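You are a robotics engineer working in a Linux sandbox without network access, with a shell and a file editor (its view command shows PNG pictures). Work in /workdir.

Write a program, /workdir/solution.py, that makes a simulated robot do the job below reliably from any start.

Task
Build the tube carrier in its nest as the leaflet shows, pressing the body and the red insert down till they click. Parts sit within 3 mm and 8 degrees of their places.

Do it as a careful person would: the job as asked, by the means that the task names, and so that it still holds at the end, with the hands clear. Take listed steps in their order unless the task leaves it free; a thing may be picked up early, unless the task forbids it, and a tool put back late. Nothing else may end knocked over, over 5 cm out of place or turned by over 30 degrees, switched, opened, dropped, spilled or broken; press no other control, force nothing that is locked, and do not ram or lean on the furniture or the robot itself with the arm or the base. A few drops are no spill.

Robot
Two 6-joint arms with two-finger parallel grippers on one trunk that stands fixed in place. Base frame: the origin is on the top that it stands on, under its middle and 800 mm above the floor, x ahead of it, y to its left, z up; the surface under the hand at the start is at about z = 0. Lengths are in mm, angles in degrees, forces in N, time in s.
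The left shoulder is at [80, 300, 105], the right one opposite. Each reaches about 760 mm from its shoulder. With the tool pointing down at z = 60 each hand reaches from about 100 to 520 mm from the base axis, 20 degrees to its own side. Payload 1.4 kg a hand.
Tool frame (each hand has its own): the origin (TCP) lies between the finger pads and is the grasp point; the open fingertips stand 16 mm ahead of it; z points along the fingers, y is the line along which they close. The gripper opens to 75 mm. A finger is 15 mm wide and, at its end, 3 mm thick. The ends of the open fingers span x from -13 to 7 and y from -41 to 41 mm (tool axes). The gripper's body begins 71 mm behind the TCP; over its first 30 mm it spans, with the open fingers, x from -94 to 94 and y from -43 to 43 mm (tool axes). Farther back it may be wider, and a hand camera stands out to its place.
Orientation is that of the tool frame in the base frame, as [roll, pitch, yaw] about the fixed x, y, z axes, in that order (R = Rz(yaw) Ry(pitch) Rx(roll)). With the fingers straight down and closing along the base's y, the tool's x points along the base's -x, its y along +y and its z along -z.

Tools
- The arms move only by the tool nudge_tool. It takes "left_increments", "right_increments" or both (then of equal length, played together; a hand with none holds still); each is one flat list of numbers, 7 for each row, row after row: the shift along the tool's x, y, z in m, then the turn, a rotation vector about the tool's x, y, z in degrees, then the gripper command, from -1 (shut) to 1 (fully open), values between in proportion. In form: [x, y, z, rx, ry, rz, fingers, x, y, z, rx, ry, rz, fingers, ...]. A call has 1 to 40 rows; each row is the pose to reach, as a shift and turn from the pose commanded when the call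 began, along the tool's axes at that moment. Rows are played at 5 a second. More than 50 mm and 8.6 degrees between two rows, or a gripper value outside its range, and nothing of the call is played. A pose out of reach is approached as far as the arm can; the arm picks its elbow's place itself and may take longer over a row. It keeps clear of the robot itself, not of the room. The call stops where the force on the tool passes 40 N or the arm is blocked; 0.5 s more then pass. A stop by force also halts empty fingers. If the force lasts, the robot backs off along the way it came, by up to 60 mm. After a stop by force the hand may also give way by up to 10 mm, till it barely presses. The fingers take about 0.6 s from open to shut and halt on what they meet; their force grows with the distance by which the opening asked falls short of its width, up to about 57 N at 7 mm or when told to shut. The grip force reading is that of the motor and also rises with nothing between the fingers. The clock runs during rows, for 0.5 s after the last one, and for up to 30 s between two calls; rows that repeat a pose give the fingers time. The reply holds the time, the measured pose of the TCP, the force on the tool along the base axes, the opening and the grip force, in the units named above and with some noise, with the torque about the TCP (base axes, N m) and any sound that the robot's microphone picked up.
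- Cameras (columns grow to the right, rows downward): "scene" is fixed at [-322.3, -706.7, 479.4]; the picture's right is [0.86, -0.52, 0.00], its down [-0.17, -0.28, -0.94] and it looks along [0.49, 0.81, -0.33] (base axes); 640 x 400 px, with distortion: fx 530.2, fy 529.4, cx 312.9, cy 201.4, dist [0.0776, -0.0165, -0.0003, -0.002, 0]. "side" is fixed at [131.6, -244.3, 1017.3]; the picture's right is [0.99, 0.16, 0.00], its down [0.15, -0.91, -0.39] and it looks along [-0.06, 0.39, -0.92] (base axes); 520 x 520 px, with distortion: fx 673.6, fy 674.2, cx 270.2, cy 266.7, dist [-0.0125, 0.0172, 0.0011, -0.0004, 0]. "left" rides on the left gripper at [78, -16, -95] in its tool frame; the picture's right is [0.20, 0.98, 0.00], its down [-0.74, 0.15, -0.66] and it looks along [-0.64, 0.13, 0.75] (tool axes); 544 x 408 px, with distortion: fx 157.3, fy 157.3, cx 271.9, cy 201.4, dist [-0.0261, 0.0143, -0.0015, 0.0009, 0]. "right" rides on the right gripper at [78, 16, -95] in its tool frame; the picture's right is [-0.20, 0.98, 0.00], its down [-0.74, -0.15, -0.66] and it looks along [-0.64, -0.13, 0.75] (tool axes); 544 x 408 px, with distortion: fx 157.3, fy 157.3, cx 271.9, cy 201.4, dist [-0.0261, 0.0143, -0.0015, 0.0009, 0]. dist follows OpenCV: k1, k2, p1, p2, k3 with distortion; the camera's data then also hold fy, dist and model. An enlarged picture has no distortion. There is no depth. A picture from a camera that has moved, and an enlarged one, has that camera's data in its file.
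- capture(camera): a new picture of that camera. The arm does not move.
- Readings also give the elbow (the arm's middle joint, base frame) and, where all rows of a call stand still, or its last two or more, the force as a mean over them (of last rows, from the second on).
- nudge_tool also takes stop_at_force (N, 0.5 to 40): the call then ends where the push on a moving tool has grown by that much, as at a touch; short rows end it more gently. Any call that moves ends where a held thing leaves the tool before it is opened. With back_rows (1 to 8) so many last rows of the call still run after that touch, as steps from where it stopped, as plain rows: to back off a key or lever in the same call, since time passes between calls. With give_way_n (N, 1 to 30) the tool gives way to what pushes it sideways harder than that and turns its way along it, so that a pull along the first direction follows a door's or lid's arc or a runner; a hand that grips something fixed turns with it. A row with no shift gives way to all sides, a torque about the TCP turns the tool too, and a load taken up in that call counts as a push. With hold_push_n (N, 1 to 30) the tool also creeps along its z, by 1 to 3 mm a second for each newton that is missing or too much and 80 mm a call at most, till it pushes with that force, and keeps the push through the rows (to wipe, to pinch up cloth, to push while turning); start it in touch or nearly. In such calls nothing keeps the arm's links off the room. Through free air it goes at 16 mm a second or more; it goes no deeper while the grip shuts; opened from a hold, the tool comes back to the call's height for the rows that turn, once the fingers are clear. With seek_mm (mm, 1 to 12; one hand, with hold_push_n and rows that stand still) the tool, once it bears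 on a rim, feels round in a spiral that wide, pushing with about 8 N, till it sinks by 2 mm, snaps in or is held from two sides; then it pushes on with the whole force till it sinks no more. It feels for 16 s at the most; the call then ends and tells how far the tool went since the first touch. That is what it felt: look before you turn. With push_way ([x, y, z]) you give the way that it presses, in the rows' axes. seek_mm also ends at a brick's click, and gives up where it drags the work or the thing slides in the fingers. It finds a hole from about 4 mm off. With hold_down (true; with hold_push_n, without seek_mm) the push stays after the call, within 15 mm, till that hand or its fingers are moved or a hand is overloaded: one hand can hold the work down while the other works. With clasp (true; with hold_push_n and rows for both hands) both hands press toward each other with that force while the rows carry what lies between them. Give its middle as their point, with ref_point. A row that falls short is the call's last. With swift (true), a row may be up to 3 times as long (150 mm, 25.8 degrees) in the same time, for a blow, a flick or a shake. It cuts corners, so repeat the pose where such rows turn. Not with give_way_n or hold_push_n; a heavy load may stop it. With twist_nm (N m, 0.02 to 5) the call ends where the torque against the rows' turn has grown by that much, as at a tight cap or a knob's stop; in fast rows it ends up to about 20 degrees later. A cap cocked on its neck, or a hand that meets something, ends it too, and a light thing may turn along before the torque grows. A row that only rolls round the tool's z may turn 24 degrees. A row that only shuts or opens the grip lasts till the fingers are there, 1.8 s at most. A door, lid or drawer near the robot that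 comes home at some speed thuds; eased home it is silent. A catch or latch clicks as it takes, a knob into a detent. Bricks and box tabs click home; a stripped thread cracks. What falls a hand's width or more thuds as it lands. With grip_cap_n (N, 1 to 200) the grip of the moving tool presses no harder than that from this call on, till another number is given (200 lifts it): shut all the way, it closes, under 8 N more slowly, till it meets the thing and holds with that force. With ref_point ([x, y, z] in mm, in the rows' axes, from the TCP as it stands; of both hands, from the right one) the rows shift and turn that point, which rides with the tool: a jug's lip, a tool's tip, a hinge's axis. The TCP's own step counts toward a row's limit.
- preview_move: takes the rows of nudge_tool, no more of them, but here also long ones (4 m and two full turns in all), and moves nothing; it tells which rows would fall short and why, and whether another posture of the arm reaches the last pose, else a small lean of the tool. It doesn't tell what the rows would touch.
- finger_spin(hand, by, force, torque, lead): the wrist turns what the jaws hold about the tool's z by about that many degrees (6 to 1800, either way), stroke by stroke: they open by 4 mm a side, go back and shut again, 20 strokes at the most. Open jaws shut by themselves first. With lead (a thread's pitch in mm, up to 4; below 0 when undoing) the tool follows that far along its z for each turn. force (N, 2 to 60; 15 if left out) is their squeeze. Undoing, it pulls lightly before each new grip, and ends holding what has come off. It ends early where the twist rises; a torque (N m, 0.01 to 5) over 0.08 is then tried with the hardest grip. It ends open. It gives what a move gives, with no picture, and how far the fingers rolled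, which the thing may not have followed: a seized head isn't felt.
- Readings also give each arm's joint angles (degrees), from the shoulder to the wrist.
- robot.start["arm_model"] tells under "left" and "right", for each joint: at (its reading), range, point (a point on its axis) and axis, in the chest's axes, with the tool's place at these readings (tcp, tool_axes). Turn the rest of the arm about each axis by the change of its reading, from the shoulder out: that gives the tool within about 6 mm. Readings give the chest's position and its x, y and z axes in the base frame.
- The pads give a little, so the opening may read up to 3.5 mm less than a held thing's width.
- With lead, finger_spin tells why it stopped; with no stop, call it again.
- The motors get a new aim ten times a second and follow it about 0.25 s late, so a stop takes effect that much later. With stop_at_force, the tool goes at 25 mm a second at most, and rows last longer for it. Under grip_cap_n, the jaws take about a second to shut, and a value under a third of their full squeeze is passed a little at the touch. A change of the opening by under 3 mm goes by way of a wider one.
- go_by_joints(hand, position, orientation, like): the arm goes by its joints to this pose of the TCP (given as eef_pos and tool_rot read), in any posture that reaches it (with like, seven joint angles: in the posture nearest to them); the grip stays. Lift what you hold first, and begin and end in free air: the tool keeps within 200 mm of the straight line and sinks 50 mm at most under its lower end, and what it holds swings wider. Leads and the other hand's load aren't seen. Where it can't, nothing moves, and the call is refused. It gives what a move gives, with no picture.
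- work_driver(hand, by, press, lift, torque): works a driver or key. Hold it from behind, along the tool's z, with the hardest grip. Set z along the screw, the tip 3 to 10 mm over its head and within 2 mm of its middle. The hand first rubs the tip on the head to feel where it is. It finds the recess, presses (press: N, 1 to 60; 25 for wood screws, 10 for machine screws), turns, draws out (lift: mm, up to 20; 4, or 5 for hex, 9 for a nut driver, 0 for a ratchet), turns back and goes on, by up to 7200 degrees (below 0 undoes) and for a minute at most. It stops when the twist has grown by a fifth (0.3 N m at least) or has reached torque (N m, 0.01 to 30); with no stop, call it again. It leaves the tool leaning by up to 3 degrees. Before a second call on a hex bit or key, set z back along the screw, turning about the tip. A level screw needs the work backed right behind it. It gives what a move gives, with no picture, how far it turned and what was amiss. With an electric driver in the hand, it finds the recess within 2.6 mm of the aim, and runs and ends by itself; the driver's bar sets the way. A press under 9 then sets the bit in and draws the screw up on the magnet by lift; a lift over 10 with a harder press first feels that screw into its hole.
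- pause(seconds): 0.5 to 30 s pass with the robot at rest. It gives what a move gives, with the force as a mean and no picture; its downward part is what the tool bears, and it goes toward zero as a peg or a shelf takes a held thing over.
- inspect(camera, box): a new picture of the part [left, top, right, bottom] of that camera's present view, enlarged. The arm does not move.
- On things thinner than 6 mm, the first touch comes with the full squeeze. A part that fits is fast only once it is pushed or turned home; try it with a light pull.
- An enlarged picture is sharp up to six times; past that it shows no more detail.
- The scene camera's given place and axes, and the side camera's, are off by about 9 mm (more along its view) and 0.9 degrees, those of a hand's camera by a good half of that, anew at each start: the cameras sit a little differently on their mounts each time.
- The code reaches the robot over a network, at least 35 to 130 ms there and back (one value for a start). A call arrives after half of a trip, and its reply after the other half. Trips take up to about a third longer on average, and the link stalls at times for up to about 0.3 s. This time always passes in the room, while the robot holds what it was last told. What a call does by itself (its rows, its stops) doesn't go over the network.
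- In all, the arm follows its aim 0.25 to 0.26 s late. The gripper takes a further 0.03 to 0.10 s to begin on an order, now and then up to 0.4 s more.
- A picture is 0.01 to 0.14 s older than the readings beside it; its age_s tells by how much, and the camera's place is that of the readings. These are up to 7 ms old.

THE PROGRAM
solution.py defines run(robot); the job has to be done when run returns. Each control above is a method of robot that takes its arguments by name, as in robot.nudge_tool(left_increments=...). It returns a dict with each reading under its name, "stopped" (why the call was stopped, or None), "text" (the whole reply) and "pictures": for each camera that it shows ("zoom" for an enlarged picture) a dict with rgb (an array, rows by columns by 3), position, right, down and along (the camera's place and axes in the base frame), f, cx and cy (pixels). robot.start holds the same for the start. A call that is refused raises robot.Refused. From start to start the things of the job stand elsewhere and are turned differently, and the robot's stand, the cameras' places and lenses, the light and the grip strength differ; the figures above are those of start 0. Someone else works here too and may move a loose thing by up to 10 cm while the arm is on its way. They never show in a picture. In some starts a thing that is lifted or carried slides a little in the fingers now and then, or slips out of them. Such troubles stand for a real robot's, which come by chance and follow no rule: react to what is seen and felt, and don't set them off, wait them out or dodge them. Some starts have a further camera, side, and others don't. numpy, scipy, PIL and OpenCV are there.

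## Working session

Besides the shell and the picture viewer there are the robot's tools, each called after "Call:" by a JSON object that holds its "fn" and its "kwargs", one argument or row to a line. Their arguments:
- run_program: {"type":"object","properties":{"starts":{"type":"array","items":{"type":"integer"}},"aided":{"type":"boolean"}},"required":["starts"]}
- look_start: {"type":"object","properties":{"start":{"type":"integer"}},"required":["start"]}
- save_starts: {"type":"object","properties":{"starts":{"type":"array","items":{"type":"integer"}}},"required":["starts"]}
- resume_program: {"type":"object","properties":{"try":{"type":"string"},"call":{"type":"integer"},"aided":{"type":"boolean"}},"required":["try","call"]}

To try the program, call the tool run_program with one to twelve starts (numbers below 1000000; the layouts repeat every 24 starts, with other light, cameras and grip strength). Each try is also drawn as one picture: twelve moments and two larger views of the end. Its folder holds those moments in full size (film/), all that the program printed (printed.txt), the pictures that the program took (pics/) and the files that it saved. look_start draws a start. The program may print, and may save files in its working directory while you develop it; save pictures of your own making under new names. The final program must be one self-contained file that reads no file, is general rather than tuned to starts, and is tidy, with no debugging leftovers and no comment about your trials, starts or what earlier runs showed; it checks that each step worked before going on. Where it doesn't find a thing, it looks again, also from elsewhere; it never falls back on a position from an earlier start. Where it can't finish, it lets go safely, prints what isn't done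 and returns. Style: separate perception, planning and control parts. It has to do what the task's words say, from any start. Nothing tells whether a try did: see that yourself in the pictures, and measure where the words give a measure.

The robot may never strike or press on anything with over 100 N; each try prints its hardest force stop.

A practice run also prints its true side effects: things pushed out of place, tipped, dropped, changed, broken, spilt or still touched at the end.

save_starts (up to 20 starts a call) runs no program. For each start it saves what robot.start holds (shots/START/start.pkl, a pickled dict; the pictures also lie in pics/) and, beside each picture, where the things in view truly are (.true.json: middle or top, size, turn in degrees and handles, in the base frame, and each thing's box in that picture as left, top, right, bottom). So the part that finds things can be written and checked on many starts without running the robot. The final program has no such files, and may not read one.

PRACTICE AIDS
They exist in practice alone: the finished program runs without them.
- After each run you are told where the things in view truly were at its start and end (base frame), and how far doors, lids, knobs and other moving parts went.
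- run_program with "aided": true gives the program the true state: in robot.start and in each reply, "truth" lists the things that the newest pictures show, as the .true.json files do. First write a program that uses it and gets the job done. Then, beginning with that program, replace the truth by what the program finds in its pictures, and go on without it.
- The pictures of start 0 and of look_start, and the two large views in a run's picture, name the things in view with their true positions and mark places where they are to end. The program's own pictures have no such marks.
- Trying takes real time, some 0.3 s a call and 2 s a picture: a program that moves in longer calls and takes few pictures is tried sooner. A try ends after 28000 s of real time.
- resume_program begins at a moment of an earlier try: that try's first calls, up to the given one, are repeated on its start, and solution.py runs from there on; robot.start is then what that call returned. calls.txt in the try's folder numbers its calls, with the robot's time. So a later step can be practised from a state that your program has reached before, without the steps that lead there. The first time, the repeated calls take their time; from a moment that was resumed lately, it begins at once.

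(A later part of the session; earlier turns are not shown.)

```bash
cd /workdir && md5sum solution.py runs/059_start146/solution.py && ls runs | tail -15 && wc -l solution.py && cat dev/contact.py && cat dev/brief.sh
```

```text
658946d50b2c8c4846181c1df3c4fbde  solution.py
658946d50b2c8c4846181c1df3c4fbde  runs/059_start146/solution.py
058_start143
058_start144
058_start145
059_start146
059_start147
059_start148
059_start149
059_start150
059_start151
059_start152
059_start153
059_start154
059_start155
059_start156
059_start205
1779 solution.py
import sys,glob,cv2,numpy as np
d=sorted(glob.glob('/workdir/runs/*'+sys.argv[1]))[-1]; a,b=int(sys.argv[2]),int(sys.argv[3]); w=int(sys.argv[4]) if len(sys.argv)>4 else 100
ims=[]
for f in sorted(glob.glob(d+'/pics/*.png')):
    n=int(f.split('/')[-1].split('_')[0])
    if n==0 or not a<=n<=b: continue
    im=cv2.resize(cv2.imread(f),(w,w*3//4),interpolation=cv2.INTER_AREA)
    im=np.clip(im*(130/max(im.mean(),1)),0,255).astype('uint8')
    cv2.putText(im,str(n),(1,10),0,.35,(0,0,0),3); cv2.putText(im,str(n),(1,10),0,.35,(0,255,255),1); ims.append(im)
k=1400//w; ims+=[np.zeros_like(ims[0])]*(-len(ims)%k)
cv2.imwrite(sys.argv[5] if len(sys.argv)>5 else '/workdir/dev/a.png',np.vstack([np.hstack(ims[i:i+k]) for i in range(0,len(ims),k)]))
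#!/bin/bash
# brief.sh RUN : ways, failures and falls short only
grep -E "wayc? \[|!!|short|shut|== grip|== set_down|heard|ecognise" $(ls -d /workdir/runs/*$1 | tail -1)/trace.txt | sed -E 's/  +/ /g; s/\[ /[/g' | sed -E "s/ F\[[^]]*\]//; s/\{'[^:]*: .row [0-9]+ \(row [0-9]+: the arm would meet the robot.s body;/BODY/; s/ t[0-9]+ l n[0-9]+//; s/lean\[[^]]*\]//; s/near.*-> //; s/ and 0.0 degrees.*//; s/ p\[[^]]*\]  sup/ sup/" | cut -c1-110
```

```bash
cd /workdir && ls runs/059_start148 runs/059_start148/pics | head -120; cat runs/059_start148/printed.txt; ls runs/059_start205/pics | wc -l; cat runs/059_start205/printed.txt
```

```text
runs/059_start148:
calls.txt
film
film.png
pics
printed.txt
solution.py

runs/059_start148/pics:
000_left.json
000_left.png
000_right.json
000_right.png
000_scene.json
000_scene.png
000_side.json
000_side.png
001_zoom.json
001_zoom.png
002_left.json
002_left.png
003_zoom.json
003_zoom.png
004_zoom.json
004_zoom.png
007_left.json
007_left.png
008_zoom.json
008_zoom.png
010_zoom.json
010_zoom.png
013_left.json
013_left.png
014_zoom.json
014_zoom.png
015_zoom.json
015_zoom.png
021_left.json
021_left.png
022_zoom.json
022_zoom.png
023_zoom.json
023_zoom.png
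029_zoom.json
029_zoom.png
033_zoom.json
033_zoom.png
038_zoom.json
038_zoom.png
042_zoom.json
042_zoom.png
048_zoom.json
048_zoom.png
053_zoom.json
053_zoom.png
057_zoom.json
057_zoom.png
061_zoom.json
061_zoom.png
066_zoom.json
066_zoom.png
069_zoom.json
069_zoom.png
072_zoom.json
072_zoom.png
075_zoom.json
075_zoom.png
079_zoom.json
079_zoom.png
086_left.json
086_left.png
087_zoom.json
087_zoom.png
088_zoom.json
088_zoom.png
094_zoom.json
094_zoom.png
099_zoom.json
099_zoom.png
102_zoom.json
102_zoom.png
105_zoom.json
105_zoom.png
111_zoom.json
111_zoom.png
115_zoom.json
115_zoom.png
120_zoom.json
120_zoom.png
124_zoom.json
124_zoom.png
129_zoom.json
129_zoom.png
133_zoom.json
133_zoom.png
137_zoom.json
137_zoom.png
141_zoom.json
141_zoom.png
143_zoom.json
143_zoom.png
146_zoom.json
146_zoom.png
149_zoom.json
149_zoom.png
156_left.json
156_left.png
157_zoom.json
157_zoom.png
158_zoom.json
158_zoom.png
163_zoom.json
163_zoom.png
168_zoom.json
168_zoom.png
172_zoom.json
172_zoom.png
177_zoom.json
177_zoom.png
181_zoom.json
198
```

```bash
cd /workdir && cat src/i_job.py
```

```text
# ======================================================================================================
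# The job
# ======================================================================================================

class Builder:
    """Carries out the leaflet's steps, and checks each one."""
    ATTEMPTS, SEARCHES = 15, 2      # for each part
    LEAST_CLEARANCE = -2

    def __init__(self, robot):
        self.arm, self.idle = Arm(robot, 'left'), Arm(robot, 'right')
        self.mishaps = (Failure, robot.Refused)
        self.bench = Bench()
        self.shunned = []
        self.done = []

    def obstacles(self, apart=None):
        return obstacles_on(self.bench, apart) + self.idle.planner.body(self.idle.angles)

    def go(self, pose):
        if not self.arm.travel(pose, self.obstacles()):
            self.shunned.append(pose)
            raise Failure('the way is blocked')

    # ---- finding things

    def lookouts(self):
        """Opens the fingers and takes the hand to one clear lookout after another."""
        arm = self.arm
        for lookout in arm.planner.lookouts():
            arm.jaws = arm.FULL_OPENING
            obstacles = self.obstacles()
            if arm.planner.clearance([lookout], arm.jaws, obstacles)[0] > 12 and arm.travel(lookout, obstacles):
                yield lookout

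    def survey(self, wanted):
        """Looks from where the hand is, then from the lookouts, till the wanted things are found."""
        eye, bench, lookouts = self.arm.eye, self.bench, self.lookouts()

        def missing():
            return [name for name in wanted if name not in bench.seen]

        while missing():
            eye.calibrate()
            view = eye.wide()
            bench.leaflet = bench.leaflet or find_leaflet(view, self.arm.kinematics.base)
            bench.look_for(eye, missing(), view)
            for name in missing():
                if bench.upset and name in FITS:
                    bench.look_for_fallen(eye, name, view)
            if missing() and next(lookouts, None) is None:
                return

    def find(self, name):
        """Looks for a thing till it is found. Failing that, the hand ends over the nest, where it may have fallen."""
        self.survey([name])
        if name not in self.bench.seen:
            if name in FITS:
                self.arm.travel(self.way_to_seat(end_hold(SHAPES[name], 0)).hover, self.obstacles())
            raise Missing(f'cannot find the {name}')

    # ---- choosing ways

    def has_room(self, way):
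        return way.clearance > self.LEAST_CLEARANCE

    def best(self, ways):
        return max(ways, key=lambda way: (self.has_room(way), self.merit(way)))

    def merit(self, way):
        """An approach that is like one that has failed counts less."""
        return way.merit - 6 * sum(distance < 40 and angle < 25 for distance, angle in map(way.hover.gap, self.shunned))

    def best_allowed(self, ways):
        """The best of some ways down, all with one opening, that the robot itself finds clear of its body. It is
        marked down if it leaves no play, and further if there is none at all."""
        arm, ranked = self.arm, sorted(ways, key=self.merit, reverse=True)
        if abs(ranked[0].opening - arm.opening) > 2:
            arm.set_jaws(ranked[0].opening)
        for play, cost in ((2.5, 0), (0, 6)):
            for way in ranked[:12]:
                if arm.allows(arm.planner.rehearsal(arm.pose, way, play)):
                    return way.marked_down(cost)
        return ranked[0].marked_down(20)

    def way_to_seat(self, hold):
        fit, seat = FITS[hold.shape.name], self.bench.seat(hold.shape.name)
        lift = fit.mouth - fit.seat + 22
        return self.best(self.arm.planner.end_approaches(hold, seat, FREE, self.obstacles('nest'), lift=lift))

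    def ways_to_standing(self, part, room, aside):
        """Approaches to an upright part, rated by the room both to pick it up and to put it in. Those count least
        after which it has to be set down and gripped anew."""
        planner, obstacles, ways = self.arm.planner, self.obstacles(part.shape.name), []
        for pitch in planner.PITCHES:
            hold = end_hold(part.shape, pitch, aside)
            onward = self.way_to_seat(hold).merit if is_handy(hold) else -10
            ways += [replace(way, merit=min(way.merit, onward) + 0.1 * way.merit)
                     for way in planner.end_approaches(hold, part.pose, room, obstacles, aside=aside)]
            if self.merit(self.best(ways)) > 12:
                break
        return ways

    def ways_to_part(self, part):
        """Sets of approaches to a loose part, each for a tighter spot: in the end a standing one is taken by its near
        side only."""
        if part.pose.axis[2] > 0.9:
            aside = 5 + 0.3 * part.shape.radius
            grips = (FREE, 0), (TIGHT, 0), (ASTRIDE, 0), (TIGHT, aside)
            return (self.ways_to_standing(part, room, aside) for room, aside in grips)
        obstacles = self.obstacles(part.shape.name)
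        return (self.arm.planner.side_approaches(part, room, obstacles) for room in (FREE, TIGHT, ASTRIDE))

    def way_to_part(self, name, within=np.inf):
        """The best approach to a loose part that has room enough and begins so near to the hand's pose, or None."""
        chosen = []
        for ways in self.ways_to_part(self.bench.seen[name]):
            ways = [way for way in ways if self.has_room(way) and max(self.arm.pose.gap(way.hover)) < within]
            chosen += [self.best_allowed(ways)] if ways else []
            if chosen and self.best(chosen).clearance > 5:
                break
        return self.best(chosen) if chosen else None

    # ---- steering by sight

    def line_up(self, hold, target, above, measure, within):
        """Steps down toward a point so far above a target, looking after each step, till the hold is close over it.
        The measure gives the target anew; so does this method."""
        for gap, doubt in ((20, 8), (7, 5), (4.5, 3), (3.5, 3), (2.5, 3), (2.5, 3), (2.5, 3)):
            self.arm.bring(hold(), target.shifted((above + gap) * upward(target)), turning=gap > 5)
            target = measure(doubt)
            if gap < 5 and off_line((self.arm.pose @ hold()).p - target.p, upward(target)) < within:
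                break
        return target

    # ---- picking up

    def hover(self, way):
        self.arm.jaws = way.opening
        self.go(way.hover)

    def get_over(self, name):
        """Brings the open hand over a loose part, and gives the approach that suits what it sees from there."""
        arm, bench = self.arm, self.bench
        for tolerance in (3, 6, 12, 24):
            self.find(name)
            if not (way := self.way_to_part(name)):
                del bench.seen[name]
                raise Failure(f'there is no room to grip the {name}')
            self.hover(way)
            bench.refresh(arm.eye, name)
            if not (name in bench.seen and (close := self.way_to_part(name, within=40))):
                self.shunned.append(way.hover)
            elif self.merit(close) > self.merit(self.way_to_part(name) or close) - tolerance:
                self.hover(close)
                return close
        raise Failure(f'cannot get over the {name}')

    def measure_part(self, name, doubt):
        pose = self.bench.measure_part(self.arm.eye, name, doubt)
        if pose is None:
            raise Failure(f'the {name} has moved')
        return pose

    def lower_by_sight(self, name, hold, target):
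        """Lowers a hold onto its part, till it meets something. Tells whether it got there."""
        arm = self.arm
        for _ in range(3):
            free = arm.feel(target.p - (arm.pose @ hold).p)
            if free:
                arm.bring(hold, target, turning=False)
            target = self.measure_part(name, 3)
            miss = np.abs(arm.pose.inner(target.p) - hold.p)
            if not free or np.all(miss < (1.5, 2, 1)):
                break
        return np.linalg.norm(miss) < 3.5

    def lower_by_touch(self, name, hold, lift):
        """Feels for the table beside a low part, corrects by it what sight says, and ends so far over it."""
        arm = self.arm
        arm.feel(self.bench.seen[name].pose.p - (arm.pose @ hold).p - 12 * Z)
        arm.ease()
        level = arm.pose.outer(Fingers.CORNERS)[:, 2].min()
        arm.shift(lift * Z)
        self.measure_part(name, 3)
        arm.shift((self.bench.settle(arm.eye, name, level).p - (arm.pose @ hold).p) * (1, 1, 0))

    def grip(self, way):
        """Lowers the open fingers round a part, and shuts them on it."""
        arm, hold, name = self.arm, way.hold.pose, way.hold.shape.name
        part = self.bench.seen[name]
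        tips = min((way.pose.outer(Fingers.CORNERS) - part.footing) @ upward(part.pose))
        measure = partial(self.measure_part, name)
        lead_in = hold.shifted(-way.slant @ way.pose.R)
        target = self.line_up(lambda: lead_in, measure(15), 2 * part.extent[1] - tips, measure, 1.5)
        if tips < 5:
            self.lower_by_touch(name, hold, 1.5)
        elif not self.lower_by_sight(name, hold, target):
            if tips > 7:
                raise Failure(f'the fingers do not get round the {name}')
            arm.ease()
            self.lower_by_touch(name, hold, 5)
        if not arm.shut_on(moved([self.bench.seen[name]], arm.pose.inverse())[0]):
            raise Failure(f'the fingers missed the {name}')

    def pick(self, name):
        """Grips a part and lifts it, unless it only needs pressing."""
        arm = self.arm
        way = self.get_over(name)
        self.shunned.append(way.hover)
        self.grip(way)
        self.shunned.pop()
        part = self.bench.seen.pop(name)
        if not self.bench.is_on_catch(part):
            arm.shift(20 * upward(part.pose) + 2 * way.slant)
            arm.eye.look([], 6)
            arm.rise()

    def set_down(self):
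        """Puts the part in the fingers on a free place on the table, as upright as the hand can lean."""
        arm = self.arm
        arm.rise()
        self.go(self.best(arm.planner.free_places(arm.held, arm.pose, self.obstacles())).hover)
        arm.shift((25 - arm.load()[0].footing[2]) * Z)
        arm.feel(-55 * Z)
        part = arm.load()[0]
        arm.let_go()
        arm.rise()
        self.bench.seen[part.shape.name] = Solid(part.shape, Pose(part.footing))

    def fetch(self, name):
        """Gets a part into the fingers fit to be put in. One that has fallen over is turned upright stage by stage."""
        for _ in range(6):
            if not self.arm.held:
                self.pick(name)
            if is_handy(self.arm.held):
                return
            self.set_down()
        raise Failure(f'cannot get a good hold of the {name}')

    # ---- putting in

    def measure_seat(self, name, doubt):
        if not any(self.bench.measure_stack(self.arm.eye, within) for within in (doubt, 2 * doubt + 10)):
            raise Failure('the nest is not as expected')
        return self.bench.seat(name)

    def put_in(self, name):
        """Brings the part in the fingers into its host, as far as it goes without force or as the fingers allow."""
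        arm, fit = self.arm, FITS[name]
        mouth, seat = fit.mouth - fit.seat, self.measure_seat(name, 25)
        for _ in range(4):
            seat = self.line_up(lambda: arm.held.pose, seat, mouth, partial(self.measure_seat, name), 0.8)
            for _ in range(3):
                rest = max(fit.catch, fit.rim - fit.seat + 1 - fingertips_over(arm.held))
                free = arm.feel(seat.outer((rest - 1) * Z) - arm.load()[0].pose.p)
                seat = self.measure_seat(name, 3)
                height = seat.inner(arm.load()[0].pose.p)[2]
                if height < rest + 1.5 or not free:
                    break
            if height < rest + 2.5:
                return
            arm.ease()
            arm.shift((mouth + 12 - height) * seat.axis)
        raise Failure(f'the {name} does not go in')

    def click_in(self, name):
        """Presses a part down till it clicks. If a catch is still open, it presses the part under it too, if that has
        one: it may have popped out, and takes again only under the fingers."""
        arm, fit = self.arm, FITS[name]
        up = self.bench.seat(name).axis
        if not arm.press(-up, fit.clicks) and FITS[fit.host].clicks:
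            host, seat = SHAPES[fit.host], self.bench.seat(fit.host)
            arm.let_go(2 * host.radius)
            arm.feel((host.height - 10 - seat.inner(arm.pose.outer(Fingers.CORNERS))[:, 2].min()) * up)
            if arm.shut_on(Solid(host, arm.pose.inverse() @ seat)):
                arm.press(-up, fit.clicks)

    def place(self, name):
        """Puts the part in the fingers in, presses it home if it has a catch, and lets it go."""
        arm, fit = self.arm, FITS[name]
        if not self.bench.is_on_catch(arm.load()[0]):
            way = self.way_to_seat(arm.held)
            self.go(way.hover)
            self.shunned.append(way.hover)
            self.put_in(name)
            self.shunned.pop()
        if fit.clicks and fingertips_over(arm.held) > fit.rim - fit.seat + 0.5:
            self.click_in(name)
        arm.let_go()
        arm.shift(30 * self.bench.seat(name).axis)

    def sits(self, name):
        """Whether a part that left the fingers over the nest is in its place. One with a catch has to have clicked."""
        arm, bench = self.arm, self.bench
        if arm.held or 'nest' not in bench.seen or level_distance(arm.pose.p, bench.seen['nest'].pose.p) > 60:
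            return False
        possible = arm.catches >= FITS[name].clicks
        seated = possible and bench.check_seat(arm.eye, name)
        arm.rise()
        return seated or possible and bench.check_seat(arm.eye, name)

    # ---- the whole

    def recover(self):
        """Frees the hand after a step has gone wrong."""
        arm = self.arm
        arm.ease()
        if not arm.held and arm.jaws < arm.opening + 6:
            arm.set_jaws(max(arm.opening, arm.width) + 12)
        arm.rise()

    def attempt(self, name, failures):
        """Puts a part in its place. After failures it first frees the hand, and now and then takes a fresh grip."""
        if failures:
            self.bench.upset = True
            self.recover()
            if self.sits(name):
                return
            if self.arm.held and failures % 3 == 2:
                self.set_down()
        self.find('nest')
        self.fetch(name)
        self.place(name)
        if not self.sits(name):
            raise Failure(f'the {name} does not sit in its place')

    def add(self, name):
        """Tries till a part sits in its place, or till its attempts or its searches of the table are used up."""
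        trouble, searches = None, 0
        for failures in range(self.ATTEMPTS):
            try:
                self.attempt(name, failures)
                return
            except self.mishaps as mishap:
                trouble, searches = mishap, searches + isinstance(mishap, Missing)
            if searches == self.SEARCHES:
                break
        raise Failure(trouble)

    def build(self):
        self.survey(('nest', *ORDER))
        for name in ORDER:
            self.add(name)
            self.done.append(name)

    def withdraw(self):
        """Sets down what the hand still holds, and takes it away from the nest."""
        self.recover()
        if self.arm.held:
            self.set_down()
        for lookout in self.lookouts():
            if not self.bench.neighbours(lookout.p, 80, None):
                return


def run(robot):
    builder = Builder(robot)
    try:
        builder.build()
    except builder.mishaps as mishap:
        print(f'Not put in: {", ".join(ORDER[len(builder.done):])} ({mishap}).')
    try:
        builder.withdraw()
    except builder.mishaps as mishap:
        print(f'The hand is not clear: {mishap}.')
```

```bash
cd /workdir && cat src/g_plan.py
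```

```text
# ======================================================================================================
# Planning: clearance, grips and paths
# ======================================================================================================

TRAVEL_HEIGHT = 105.0
FREE, TIGHT, ASTRIDE = 16, 9, 37    # how much wider than a part the fingers open
LEANS = -35, 42                     # the pitches at which palm and camera still clear the table


@dataclass
class Post:
    """An upright cylinder on the table."""
    centre: np.ndarray
    radius: float
    top: float

    def distance(self, points):
        side = np.linalg.norm(points[..., :2] - self.centre[:2], axis=-1) - self.radius
        above = points[..., 2] - self.top
        return np.hypot(np.maximum(side, 0), np.maximum(above, 0)) + np.minimum(np.maximum(side, above), 0)


@dataclass
class Rod:
    """All that lies within a radius of a line between two points, up to a height."""
    start: np.ndarray
    end: np.ndarray
    radius: float
    top: float = np.inf

    def distance(self, points):
        line, offset = self.end - self.start, points - self.start
        share = np.clip((offset * line).sum(axis=-1) / (line * line).sum(axis=-1), 0, 1)
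        side = np.linalg.norm(offset - share[..., None] * line, axis=-1) - self.radius
        return np.maximum(side, points[..., 2] - self.top)


def obstacles_on(bench, apart=None):
    """The trunk as seen and as the robot itself reckons it, its pole and the room under its head, the leaflet, and the
    things on the table but for the one that the hand is going to."""
    trunk = bench.trunk.pose.p
    solids = [solid for name, solid in bench.seen.items() if name not in (apart, 'nest')] + bench.clutter
    if apart != 'nest' and 'nest' in bench.seen:
        solids += bench.stack()
    return [Post(trunk, 53, trunk[2] + 68), Post(0 * Z, 53, 52), Post(trunk, 37, trunk[2] + 105),
            Rod(trunk + 100 * Z, trunk + (-190, 0, 550), 24), Rod(trunk + (-45, 0, 400), trunk + (-120, 0, 620), 85),
            *(Post(solid.middle, solid.extent[0], solid.middle[2] + solid.extent[1]) for solid in solids),
            *([bench.leaflet] if bench.leaflet else [])]


def hand_balls(opening, mount, held=None):
    """Centres (tool frame) and radii of balls that make up the hand and what it holds."""
    fingers = Fingers(opening)
    balls = [(*point, 0) for side in (-1, 1) for point in fingers.surface(side)]
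    if held:
        balls += [(*held.pose.outer(polar(held.shape.radius, azimuth, z)), 0)
                  for azimuth in range(0, 360, 45) for z in (0, held.shape.height)]
    balls += [(x, y, -86, 18) for x in np.linspace(-80, -7, 5) for y in np.linspace(-29, 29, 4)]
    balls += [(-44, 0, -115, 33), (-44, 0, -145, 33), (*(mount.p + (4, 0, -7)), 21)]
    balls += [(share * mount.p[0], share * mount.p[1], -122, 18) for share in (0, 0.25, 0.5, 0.75)]
    balls = np.array(balls, float)
    return balls[:, :3], balls[:, 3]


def pointing_down(heading, pitch):
    """Tool axes with the camera on the side against the heading, and the fingers pitched toward the heading."""
    return turn(Z, heading) @ turn(Y, -pitch) @ np.diag([-1.0, 1, -1])


def bearing(pose):
    """The heading and pitch of a tool that points about down."""
    heading = np.degrees(np.arctan2(-pose.R[0, 1], pose.R[1, 1]))
    return heading, np.degrees(np.arctan2(pose.axis @ polar(1, heading), -pose.axis[2]))


def end_hold(shape, pitch, aside=0):
    """How a standing part is to lie in the tool frame when it is gripped, so far off centre on the camera's side."""
    ahead, _, up = pointing_down(0, pitch)
    tip = Fingers.CENTRE - aside * ahead
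    top = min(Fingers.CORNERS @ up) + FITS[shape.name].grip_depth
    return Solid.about(shape, tip + up * (top - shape.height / 2 - up @ tip), up)


def is_endwise(axis):
    """Whether the fingers close on the two ends of a part with this axis (tool frame)."""
    return abs(axis[1]) > 0.7


def between_pads(axis):
    """The direction that a part's axis (tool frame) takes when the fingers shut on it."""
    return unit(axis * ((0, 1, 0) if is_endwise(axis) else (1, 0, 1)))


def faces_hand(axis):
    """Whether it is a part's top end, rather than its underside, that the fingers take."""
    return axis[2] < 0.15


def side_hold(shape, axis):
    """How a fallen part is to lie in the tool frame when it is gripped, for about a given direction of its axis."""
    axis, pad = between_pads(axis), Fingers.CENTRE - min(shape.radius - 4.5, 3.5) * Z
    along = 0 if is_endwise(axis) else (shape.height / 2 - 4.5) * (1 if faces_hand(axis) else -1)
    return Solid.about(shape, pad - along * axis, axis)


def grip_width(held):
    axis = held.pose.axis
    return held.shape.height if is_endwise(axis) else 2 * held.shape.end_radius(faces_hand(axis))


def gripped(part):
    """How a part (tool frame) comes to lie when the fingers shut on it."""
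    axis = between_pads(part.pose.axis)
    flipped = part.shape.reversible and axis[2] > 0
    return Solid.about(part.shape, part.middle * (1, 0, 1), -axis if flipped else axis, support=1.0)


def upright_pitch(held):
    """The hand's pitch at which what it holds stands upright; half a turn where there is none."""
    x, _, z = held.pose.axis
    return 180 if is_endwise(held.pose.axis) else np.degrees(np.arctan2(-x, -z))


def is_handy(held):
    """Whether a part is held so that it can be put in: about upright, and by its middle."""
    return abs(upright_pitch(held)) < 33 and off_line(Fingers.CENTRE - held.pose.p, held.pose.axis) < 5.5


def fingertips_over(held):
    """How far the fingertips are over the underside of the part that they hold."""
    return min(held.pose.inner(Fingers.CORNERS)[:, 2])


def aligned(hand, hold, target):
    """The hand's pose, with the least turn, that puts a hold (tool frame) on a target's point and along its axis."""
    R = lean(hand.R @ hold.axis, target.axis) @ hand.R
    return Pose(target.p - R @ hold.p, R)


def last_stretch(pose, slant):
    """The poses by which the hand comes down at the end of an approach. Up to the last it keeps off by the slant."""
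    return [pose.shifted(35 * Z + slant), pose.shifted(16 * Z + slant), pose]


@dataclass
class Approach:
    """A way down: the part as held, the fingers' opening, the pose at its end, how far to the side the hand comes
    down, the pose at its beginning, the least clearance and how good it is."""
    hold: Solid
    opening: float
    pose: Pose
    slant: np.ndarray
    hover: Pose
    clearance: float
    merit: float

    def marked_down(self, by):
        return replace(self, clearance=self.clearance - by, merit=self.merit - by)


class Planner:
    """Chooses poses and paths for one arm that keep it clear of the given obstacles and of itself."""
    PITCHES = (0, -10, 10, -20, 20, -28, 30, 40)
    ROLLS = range(-130, 131, 10)
    LEAST_RADIUS = 120      # from the arm's base, at travelling height
    LOOKOUTS = ((185, -10, 0), (185, -45, 0), (185, -85, 0), (310, -68, 0), (185, 40, 0), (320, -62, -45),
                (185, -28, 25), (185, -65, 25), (330, -78, 20), (260, -30, -35), (185, -108, 0), (185, 15, -25),
                (260, 50, 0), (185, 75, 0))     # radius, azimuth, roll

    def __init__(self, kinematics, eye):
        self.kinematics, self.eye = kinematics, eye
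        self.base = kinematics.base

    def azimuth(self, point):
        return np.degrees(np.arctan2(point[1] - self.base[1], point[0] - self.base[0]))

    def stance(self, pose):
        """A pose as radius and azimuth from the arm's base, height, the wrist's roll and pitch."""
        azimuth, (heading, pitch) = self.azimuth(pose.p), bearing(pose)
        return np.array([np.linalg.norm((pose.p - self.base)[:2]), azimuth, pose.p[2], wrap(heading - azimuth), pitch])

    def pose(self, stance):
        radius, azimuth, height, roll, pitch = stance
        return Pose(self.base + polar(radius, azimuth, height), pointing_down(azimuth + roll, pitch))

    def lookouts(self):
        """Poses from which the camera sees the table piece by piece."""
        inward = np.sign(self.base[1])
        return [self.pose((radius, inward * azimuth, 125 - 0.1 * (radius - 185), inward * roll, 0))
                for radius, azimuth, roll in self.LOOKOUTS]

    def body(self, angles):
        """This arm at its present angles, as obstacles to the other one."""
        tcp, _, points, _ = (part[0] for part in self.kinematics.forward(angles[None]))
        chain = [self.base, *points[1:], tcp]
        return [Rod(start, end, radius) for start, end, radius in zip(chain, chain[1:], (48, 40, 40, 45, 50, 75))]

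    def clearance(self, poses, opening, obstacles, held=None, spare=5):
        """For each pose the least distance from hand and wrist to anything; minus infinity where it cannot be reached
        with so many degrees to spare in each joint."""
        angles, reached = self.kinematics.inverse(poses, spare)
        joints = self.kinematics.forward(angles)[2]
        centres, radii = hand_balls(opening, self.eye.mount, held)
        centres = np.concatenate([[pose.outer(centres) for pose in poses], joints[:, 3:5]], axis=1)
        radii = np.r_[radii, 42, 62]
        shoulder, elbow = joints[:, 1:2], joints[:, 2:3]
        own = [Rod(self.base + (0, -66, 44), self.base + (0, 66, 44), 47, top=68),
               Rod(shoulder - 25 * Z, shoulder, 42), Rod(shoulder, elbow, 28)]
        least = np.min([(thing.distance(centres) - radii).min(axis=1) for thing in (*own, *obstacles)], axis=0)
        return np.where(reached, least, -np.inf)

    def above(self, pose, lift=0):
        """The pose at travelling height over another, and at least so far over it. It keeps out from the shoulder."""
        outward = (pose.p - self.base) * (1, 1, 0)
        way_out = max(self.LEAST_RADIUS - np.linalg.norm(outward), 0) * unit(outward)
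        return pose.shifted(max(TRAVEL_HEIGHT - pose.p[2], lift) * Z + way_out)

    def rate(self, hold, poses, room, obstacles, lift=30, aside=0):
        """The approaches that end at these poses, from at least so far above and from so far ahead. There the fingers
        need room both open and shut."""
        opening = grip_width(hold) + room
        slants = [polar(aside, bearing(pose)[0]) for pose in poses]
        hovers = [self.above(pose.shifted(slant), lift) for pose, slant in zip(poses, slants)]
        columns = [step for *way, hover in zip(poses, slants, hovers) for step in (hover, *last_stretch(*way))]
        clearance = self.clearance(columns, opening, obstacles).reshape(len(poses), -1).min(axis=1)
        clearance = np.minimum(clearance, self.clearance(poses, grip_width(hold), obstacles))
        rolls = np.abs([self.stance(pose)[3] for pose in poses])
        merit = np.minimum(clearance, 12 + 0.25 * (np.minimum(clearance, 28) - 12)) - 0.02 * rolls
        return [Approach(hold, opening, *way) for way in zip(poses, slants, hovers, clearance, merit)]

    def end_approaches(self, hold, target, room, obstacles, **options):
        """Ways down to an upright target from all sides; a pitched hand counts less."""
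        hands = [Pose(R=pointing_down(self.azimuth(target.p) + roll, 0)) for roll in self.ROLLS]
        ways = self.rate(hold, [aligned(hand, hold.pose, target) for hand in hands], room, obstacles, **options)
        return [replace(way, merit=way.merit - 0.25 * abs(upright_pitch(hold))) for way in ways]

    def side_approaches(self, part, room, obstacles):
        """Ways down to a fallen part; the nearer to upright it can then be turned, the more they count."""
        ways = []
        for pitch in (LEANS[0], -22, 0, 22, 33, LEANS[1]):
            for roll in self.ROLLS:
                hand = Pose(R=pointing_down(self.azimuth(part.middle) + roll, pitch))
                hold = side_hold(part.shape, part.pose.axis @ hand.R)
                if angle_between(hand.R @ hold.pose.axis, part.pose.axis) < (13 if is_endwise(hold.pose.axis) else 6):
                    way, = self.rate(hold, [aligned(hand, hold.pose, part.pose)], room, obstacles)
                    upright = upright_pitch(gripped(hold))
                    ways.append(replace(way, merit=way.merit - 0.1 * abs(upright - np.clip(upright, *LEANS))))
        return ways

    def free_places(self, held, start, obstacles):
        """Ways to set a part down on the table, as upright as can be and with room to lean back for the next grip."""
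        upright, inward = upright_pitch(held), np.sign(self.base[1])
        pitch = 0 if is_endwise(held.pose.axis) else np.clip(upright, *LEANS)
        stances = [(radius, inward * azimuth, 22, roll) for radius in (170, 210, 250) for azimuth in range(-60, 21, 16)
                   for roll in range(-120, 121, 30)]
        ways = self.rate(held, [self.pose((*stance, pitch)) for stance in stances], FREE, obstacles)
        next_pitch = 0 if abs(upright - pitch) < 30 else 0.8 * LEANS[int(pitch < 0)]
        onward = self.rate(held, [self.pose((*stance, next_pitch)) for stance in stances], FREE, obstacles)
        for way, then in zip(ways, onward):
            space = min(thing.distance(way.pose.p * (1, 1, 0)) for thing in obstacles) - 40
            way.merit = min(way.merit, then.merit, space) - 0.01 * level_distance(way.pose.p, start.p)
        return ways

    def sweep(self, start, end):
        """Poses from one to another that go round the arm's base, in steps that make a row each."""
        a, b = self.stance(start), self.stance(end)
        change = np.abs(b - a)
        length = np.linalg.norm([change[0], np.radians(change[1]) * max(a[0], b[0]), change[2]])
        count = 1 + int(max(length / 30, np.hypot(abs(b[1] + b[3] - a[1] - a[3]), change[4]) / 6))
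        tilts = [Pose(R=self.pose(stance).R.T @ pose.R) for stance, pose in ((a, start), (b, end))]
        shares = np.arange(1, count + 1) / count
        return [self.pose(a + share * (b - a)) @ tilts[0].toward(tilts[1], share) for share in shares]

    def rehearsal(self, start, way, play):
        """The outline of a move to an approach and down it, straying by so much to all sides."""
        strays = [pose.shifted(play * side) for pose in last_stretch(way.pose, way.slant) for side in (X, Y, -X, -Y)]
        return self.sweep(start, way.hover)[::-3][::-1] + strays

    def paths(self, start, end, opening, obstacles, held):
        """The direct way if that is about as clear as its ends, then the best of the ways by a stop between."""
        def least(poses):
            return self.clearance(poses, opening, obstacles, held, spare=0).min()

        ends = [least([pose]) for pose in (start, end)]
        wanted = min([15] + [value - 2 for value in ends if np.isfinite(value)])
        direct, a, b = self.sweep(start, end), self.stance(start), self.stance(end)
        if least(direct) >= wanted:
            yield direct
        stops = [self.pose((radius, azimuth, max(a[2], b[2], TRAVEL_HEIGHT), roll, 0))
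                 for radius in (130, 160, 190, 230, 280, 340)
                 for azimuth in (a[1], (a[1] + b[1]) / 2, b[1])
                 for roll in {a[3], b[3], 0}]
        detours = [self.sweep(start, stop) + self.sweep(stop, end) for stop in stops]
        rated = [(least(path), path) for path in (direct, *detours)]
        rated.sort(key=lambda entry: 0.02 * len(entry[1]) - min(entry[0], wanted))
        yield from (path for clearance, path in rated[:12] if clearance > min(0, wanted))
```

```bash
cd /workdir && python dev/contact.py 059_start148 80 260 140 dev/a.png; python dev/contact.py 059_start205 150 330 140 dev/b.png; ls runs/059_start148/pics | tail -3; ls runs/059_start205/pics | tail -3
```

```text
329_zoom.png
334_zoom.json
334_zoom.png
364_zoom.png
371_zoom.json
371_zoom.png
```

View /workdir/dev/a.png

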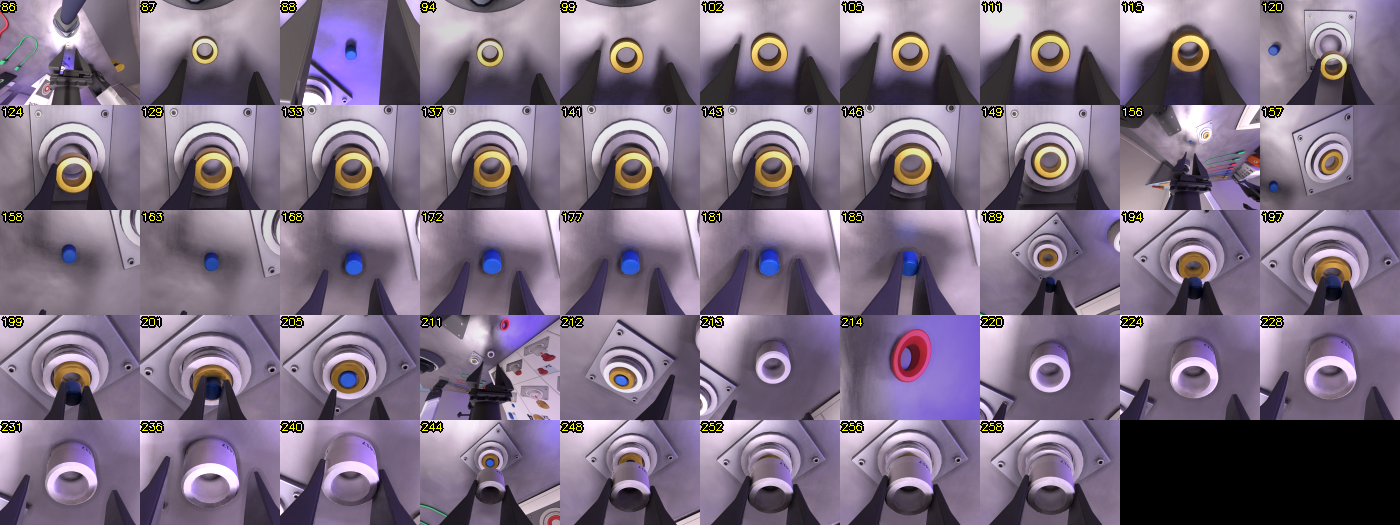

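View /workdir/dev/b.png

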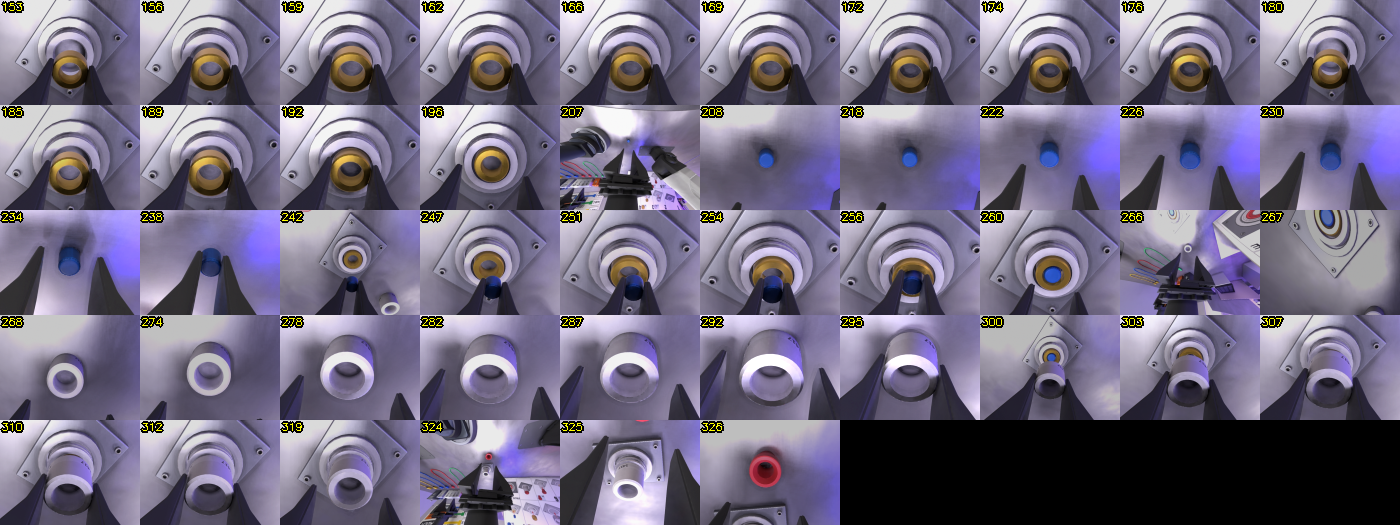

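```bash
cd /workdir && cat dev/an76.py; echo ------; cat dev/an70.py; echo ------; cat dev/mk.sh; echo -----; cat dev/mkres.sh; echo -----; cat dev/resume_at.py; echo ----; cat dev/ed.py
```

```text
exec(open('/workdir/dev/an70.py').read().split("if 'an70'")[0])
b=fresh((183,150)); pl=b.arm.planner; k=b.arm.kinematics
def parts(pose,opening):
    angles,reached=k.inverse([pose],5); joints=k.forward(angles)[2]
    c,r=hand_balls(opening,b.arm.eye.mount); C=np.concatenate([[pose.outer(c)],joints[:,3:5]],axis=1); r=np.r_[r,42,62]; c=np.vstack([c,[[999,0,0],[998,0,0]]])
    sh,el=joints[:,1:2],joints[:,2:3]; out=[]
    for n,t in (('box',Rod(pl.base+(0,-66,44),pl.base+(0,66,44),47,top=68)),('sh',Rod(sh-25*Z,sh,42)),('upper',Rod(sh,el,28))):
        d=(t.distance(C)-r)[0]; out.append('%s %.0f@%s'%(n,d.min(),c[d.argmin()].round(0)))
    return reached[0],angles[0].round(0),out
for xy in ((135,308),(140,308),(145,308)):
  for aside in (0,9):
    best=None
    for pitch in (10,0,-10,-20,-28,-35):
        hold=end_hold(SHAPES['insert'],pitch,aside)
        ws=pl.end_approaches(hold,Pose((*xy,4)),TIGHT,b.obstacles('insert'),aside=aside)
        w=max(ws,key=lambda w:w.clearance)
        if xy[0]==135: print('  ',aside,pitch,' '.join('%.0f'%w.clearance if np.isfinite(w.clearance) else '.' for w in ws))
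        if best is None or w.clearance>best.clearance: best=w
    print(xy,aside,'%.0f'%best.clearance,pl.stance(best.pose).round(0),[parts(p,best.opening) for p in last_stretch(best.pose,best.slant)[::2]])
------
exec(open('/workdir/dev/lib.py').read())
class Fake:
    Refused=RuntimeError
    start=pickle.load(open('/workdir/shots/110/start.pkl','rb'))
def fresh(nest=(200,100)):
    b=Builder(Fake()); b.arm.allows=lambda p: True; b.arm.set_jaws=lambda o: None
    b.bench.seen['nest']=Solid(SHAPES['nest'],Pose((*nest,6)))
    return b
if 'an70' in sys.argv[0]:
  for name,xy in (('ring',(50,174)),('foot',(69,208)),('foot',(117,251)),('foot',(15,80)),('capsule',(54,48)),('foot',(69,195)),('foot',(69,185)),('body',(69,190)),('foot',(100,215)),('body',(146,247))):
    b=fresh(); b.bench.seen[name]=Solid(SHAPES[name],Pose((*xy,0))); t=time.process_time()
    w=b.way_to_part(name)
    print(name,xy, w and (b.arm.planner.stance(w.pose).round(0),'clear %.0f merit %.0f open %.0f slant %.0f'%(w.clearance,w.merit,w.opening,np.linalg.norm(w.slant))),'%.1fs'%(time.process_time()-t))
------
#!/bin/bash
cd /workdir
if [ "$1" = final ]; then cat src/*.py > solution.py; else
 (cat src/*.py; echo; echo "_HOOKS = r'''"; cat dev/hooks.py $1; echo "'''"; cat dev/debug.py) > solution.py; fi
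python -m py_compile solution.py && wc -l solution.py
-----
#!/bin/bash
sed "s/NNN/$1/" /workdir/dev/resume_at.py > /workdir/dev/resume_tmp.py; /workdir/dev/mk.sh dev/resume_tmp.py
-----
_first = pickle.load(open('/workdir/shots/%s/start.pkl' % 'NNN', 'rb'))
def _run_from(robot):
    now = robot.robot.pause(seconds=0.5)
    robot.start = _first
    b = Builder(robot); b.arm.read(now); b.arm.jaws = 75; b.ATTEMPTS = 5
    b.arm.rise(); b.arm.set_jaws(75)
    b.survey(('nest', *ORDER)); b.add('foot'); _s('foot is in')
run = _run_from
----
def edit(path, *pairs):
    s = open(path).read()
    for a, b in pairs:
        if isinstance(a, tuple):
            i = s.index(a[0]); j = s.index(a[1], i) if a[1] else len(s); s = s[:i] + b + s[j:]
        else:
            assert s.count(a) == 1, (path, a, s.count(a)); s = s.replace(a, b)
    open(path, 'w').write(s)
```

```bash
cd /workdir && cat src/b_shapes.py
```

```text
# ======================================================================================================
# Shapes of the parts and of the fingers
# ======================================================================================================

class Turned:
    """A solid of revolution. Its section is a list of (radius, height over its underside), anticlockwise. Its tint
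    weighs the logarithms of red, green and blue so that it stands out from grey in light and shade alike. A disc of a
    given radius on its ends shows instead of their rims when it is seen end-on."""

    def __init__(self, name, section, tint=None, reversible=False, disc=None):
        self.name, self.section = name, np.array(section, float)
        self.tint, self.reversible, self.disc = tint, reversible, disc
        self.radius, self.height = self.section.max(axis=0)

    def end_radius(self, top):
        r, z = self.section.T
        return r[np.abs(z - top * self.height) < 5].max()

    def restings(self):
        """The directions that its axis may have after a fall: on either end, aslant, wedged, or on its side."""
        slope = (self.end_radius(True) - self.end_radius(False)) / self.height
        standing = [Z] + [polar(0.35, azimuth, 1) for azimuth in range(0, 360, 45)]
        wedged = [polar(1, azimuth, 1) for azimuth in range(0, 360, 30)]
        lying = [polar(1, azimuth, slope) for azimuth in range(0, 180 if self.reversible else 360, 15)]
        return unit(np.array(standing + wedged + lying + ([] if self.reversible else [-axis for axis in standing])))

    def contains(self, points):
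        squares, z = points[..., 0] ** 2 + points[..., 1] ** 2, points[..., 2]
        close = (squares < self.radius ** 2) & (z > 0) & (z < self.height)
        r, z, inside = np.sqrt(squares[close]), z[close], False
        for (r0, z0), (r1, z1) in zip(self.section, np.roll(self.section, -1, axis=0)):
            if z0 != z1:
                inside ^= ((z0 > z) != (z1 > z)) & (r < r0 + (z - z0) * (r1 - r0) / (z1 - z0) - 1e-3)
        close[close] = inside
        return close

    def edges(self, eye):
        """Points and tangents of its rims, and of its flanks' silhouettes as seen from the eye."""
        points, tangents = [], []
        eye_radius, eye_azimuth = np.hypot(eye[0], eye[1]), np.degrees(np.arctan2(eye[1], eye[0]))
        for (r, z), (r_next, z_next) in zip(self.section, np.roll(self.section, -1, axis=0)):
            if r == 0:
                continue
            if self.disc and z in (0, self.height) and eye_radius < 0.4 * abs(eye[2]):
                r = self.disc
            angles = np.linspace(0, 2 * np.pi, int(30 + 4 * r), endpoint=False)
            radial = np.column_stack([np.cos(angles), np.sin(angles), 0 * angles])
            points.append(r * radial + z * Z)
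            tangents.append(np.cross(Z, radial))
            if r_next == r < eye_radius and z_next > z + 3:
                heights = np.arange(z + 0.5, z_next - 0.4, 0.8)[:, None]
                for side in (-1, 1):
                    points.append(polar(r, eye_azimuth + side * np.degrees(np.arccos(r / eye_radius))) + heights * Z)
                    tangents.append(np.tile(Z, (len(heights), 1)))
        return np.concatenate(points), np.concatenate(tangents)


class Fingers:
    """Both fingers in the tool frame, at a given opening."""
    TIP = 16.0
    CENTRE, CORNERS = np.array([0.5, 0, TIP]), np.array([(-4.5, 0, TIP), (7, 0, TIP)])
    STROKES = (((7, 3.3, 13), (7, 7.04, -8), 20), ((7, 11.03, -20), (7, 16.04, -32), 10),
               ((6.7, 1.3, 15.7), (6.7, 2.0, 15.7), 4), ((5, 0.16, 15.5), (-3, 0.16, 15.5), 8),
               ((-5.47, 0.16, 14), (-17.9, 0.16, 0), 16))

    def __init__(self, opening):
        self.half, self.tint = opening / 2, None

    @staticmethod
    def section(back):
        """A finger's least x and its thickness, so far behind its tip."""
        least_x = np.maximum(-4.5 - np.maximum(0.9 * back, 1.5 * back - 28), -94)
        return least_x, 3.3 + np.maximum(0.18 * back, 0.42 * back - 6)

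    def contains(self, points):
        x, depth, back = points[..., 0], np.abs(points[..., 1]) - self.half, self.TIP - points[..., 2]
        least_x, thickness = self.section(back)
        return (back > -0.4) & (depth > -0.2) & (depth < thickness) & (x < 7.5) & (x > least_x)

    def surface(self, side):
        """Points over both faces of one finger."""
        points = []
        for back in (0, 6, 13, 21, 30, 40, 51, 63, 75, 87):
            least_x, thickness = self.section(back)
            for x in np.linspace(least_x, 7, 3 + back // 15):
                points += [(x, side * (self.half + depth), self.TIP - back) for depth in (0, min(thickness, 28))]
        return np.array(points)

    def edges(self, eye):
        points, tangents = [], []
        for side in (-1, 1):
            for start, end, count in self.STROKES:
                stroke = (np.linspace(start, end, count) + self.half * Y) * (1, side, 1)
                points.append(stroke)
                tangents.append(np.tile(unit(stroke[-1] - stroke[0]), (count, 1)))
        return np.concatenate(points), np.concatenate(tangents)


SHAPES = {shape.name: shape for shape in (
    Turned('trunk', [(0, 0), (50, 0), (50, 45), (0, 45)]),
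    Turned('nest', [(20.15, 0), (26.55, 0), (26.55, 5.6), (20.15, 6)]),
    Turned('foot', [(0, 1.7), (18.5, 1.7), (18.5, 5), (16.5, 5), (16.5, 9.5), (18.5, 9.5), (18.5, 12.2),
                    (16.5, 12.2), (16.5, 14.7), (18.5, 14.7), (18.5, 17), (13.45, 17), (12.45, 9), (0, 9)]),
    Turned('ring', [(6.55, 0), (11, 0), (11.85, 0.8), (11.85, 11.1), (11, 12), (7.5, 12)], tint=(0.6, 0.2, -0.8)),
    Turned('capsule', [(0, 0), (5.05, 0), (5.9, 0.9), (5.9, 11.1), (5.05, 12), (0, 12)],
           tint=(-0.7, 0, 0.7), reversible=True, disc=4.55),
    Turned('body', [(13, 0), (16.2, 0), (16.2, 27.5), (14.65, 29), (10.8, 29), (9.8, 8.5), (0, 8.5), (0, 4.5),
                    (12.4, 4.5)]),
    Turned('insert', [(6.9, 0), (8.2, 0), (9.2, 1), (9.2, 20), (13.2, 20), (13.2, 27.4), (12.6, 28), (10.25, 28),
                      (6.9, 23)], tint=(0.8, -0.5, -0.3)))}
NEST_PLATE = 6.0
ORDER = ('foot', 'ring', 'capsule', 'body', 'insert')


@dataclass(frozen=True)
class Fit:
    """How a part goes in. Heights count from the nest's plate."""
    host: str           # what it goes into or onto
    seat: float         # the height of its underside at the end
    mouth: float        # the height at which its underside has to be in line
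    rim: float          # the height at which the fingertips would meet the host
    play: float         # how far it can sit off the host's axis
    grip_depth: float   # how far down its side the fingers reach
    catch: float = 0    # how far over its seat it rests on its catch
    clicks: int = 0     # how many catches hold in the carrier once its own has clicked


FITS = {'foot': Fit('nest', 0, 6, 6, 1.7, 8.5),
        'ring': Fit('foot', 9, 17, 17, 1.4, 6),
        'capsule': Fit('ring', 9, 21, 21, 0.8, 6),
        'body': Fit('foot', 17, 21, 17, 0.3, 14, catch=4, clicks=1),
        'insert': Fit('body', 26, 46, 46, 0.3, 5.5, catch=1.5, clicks=2)}
```

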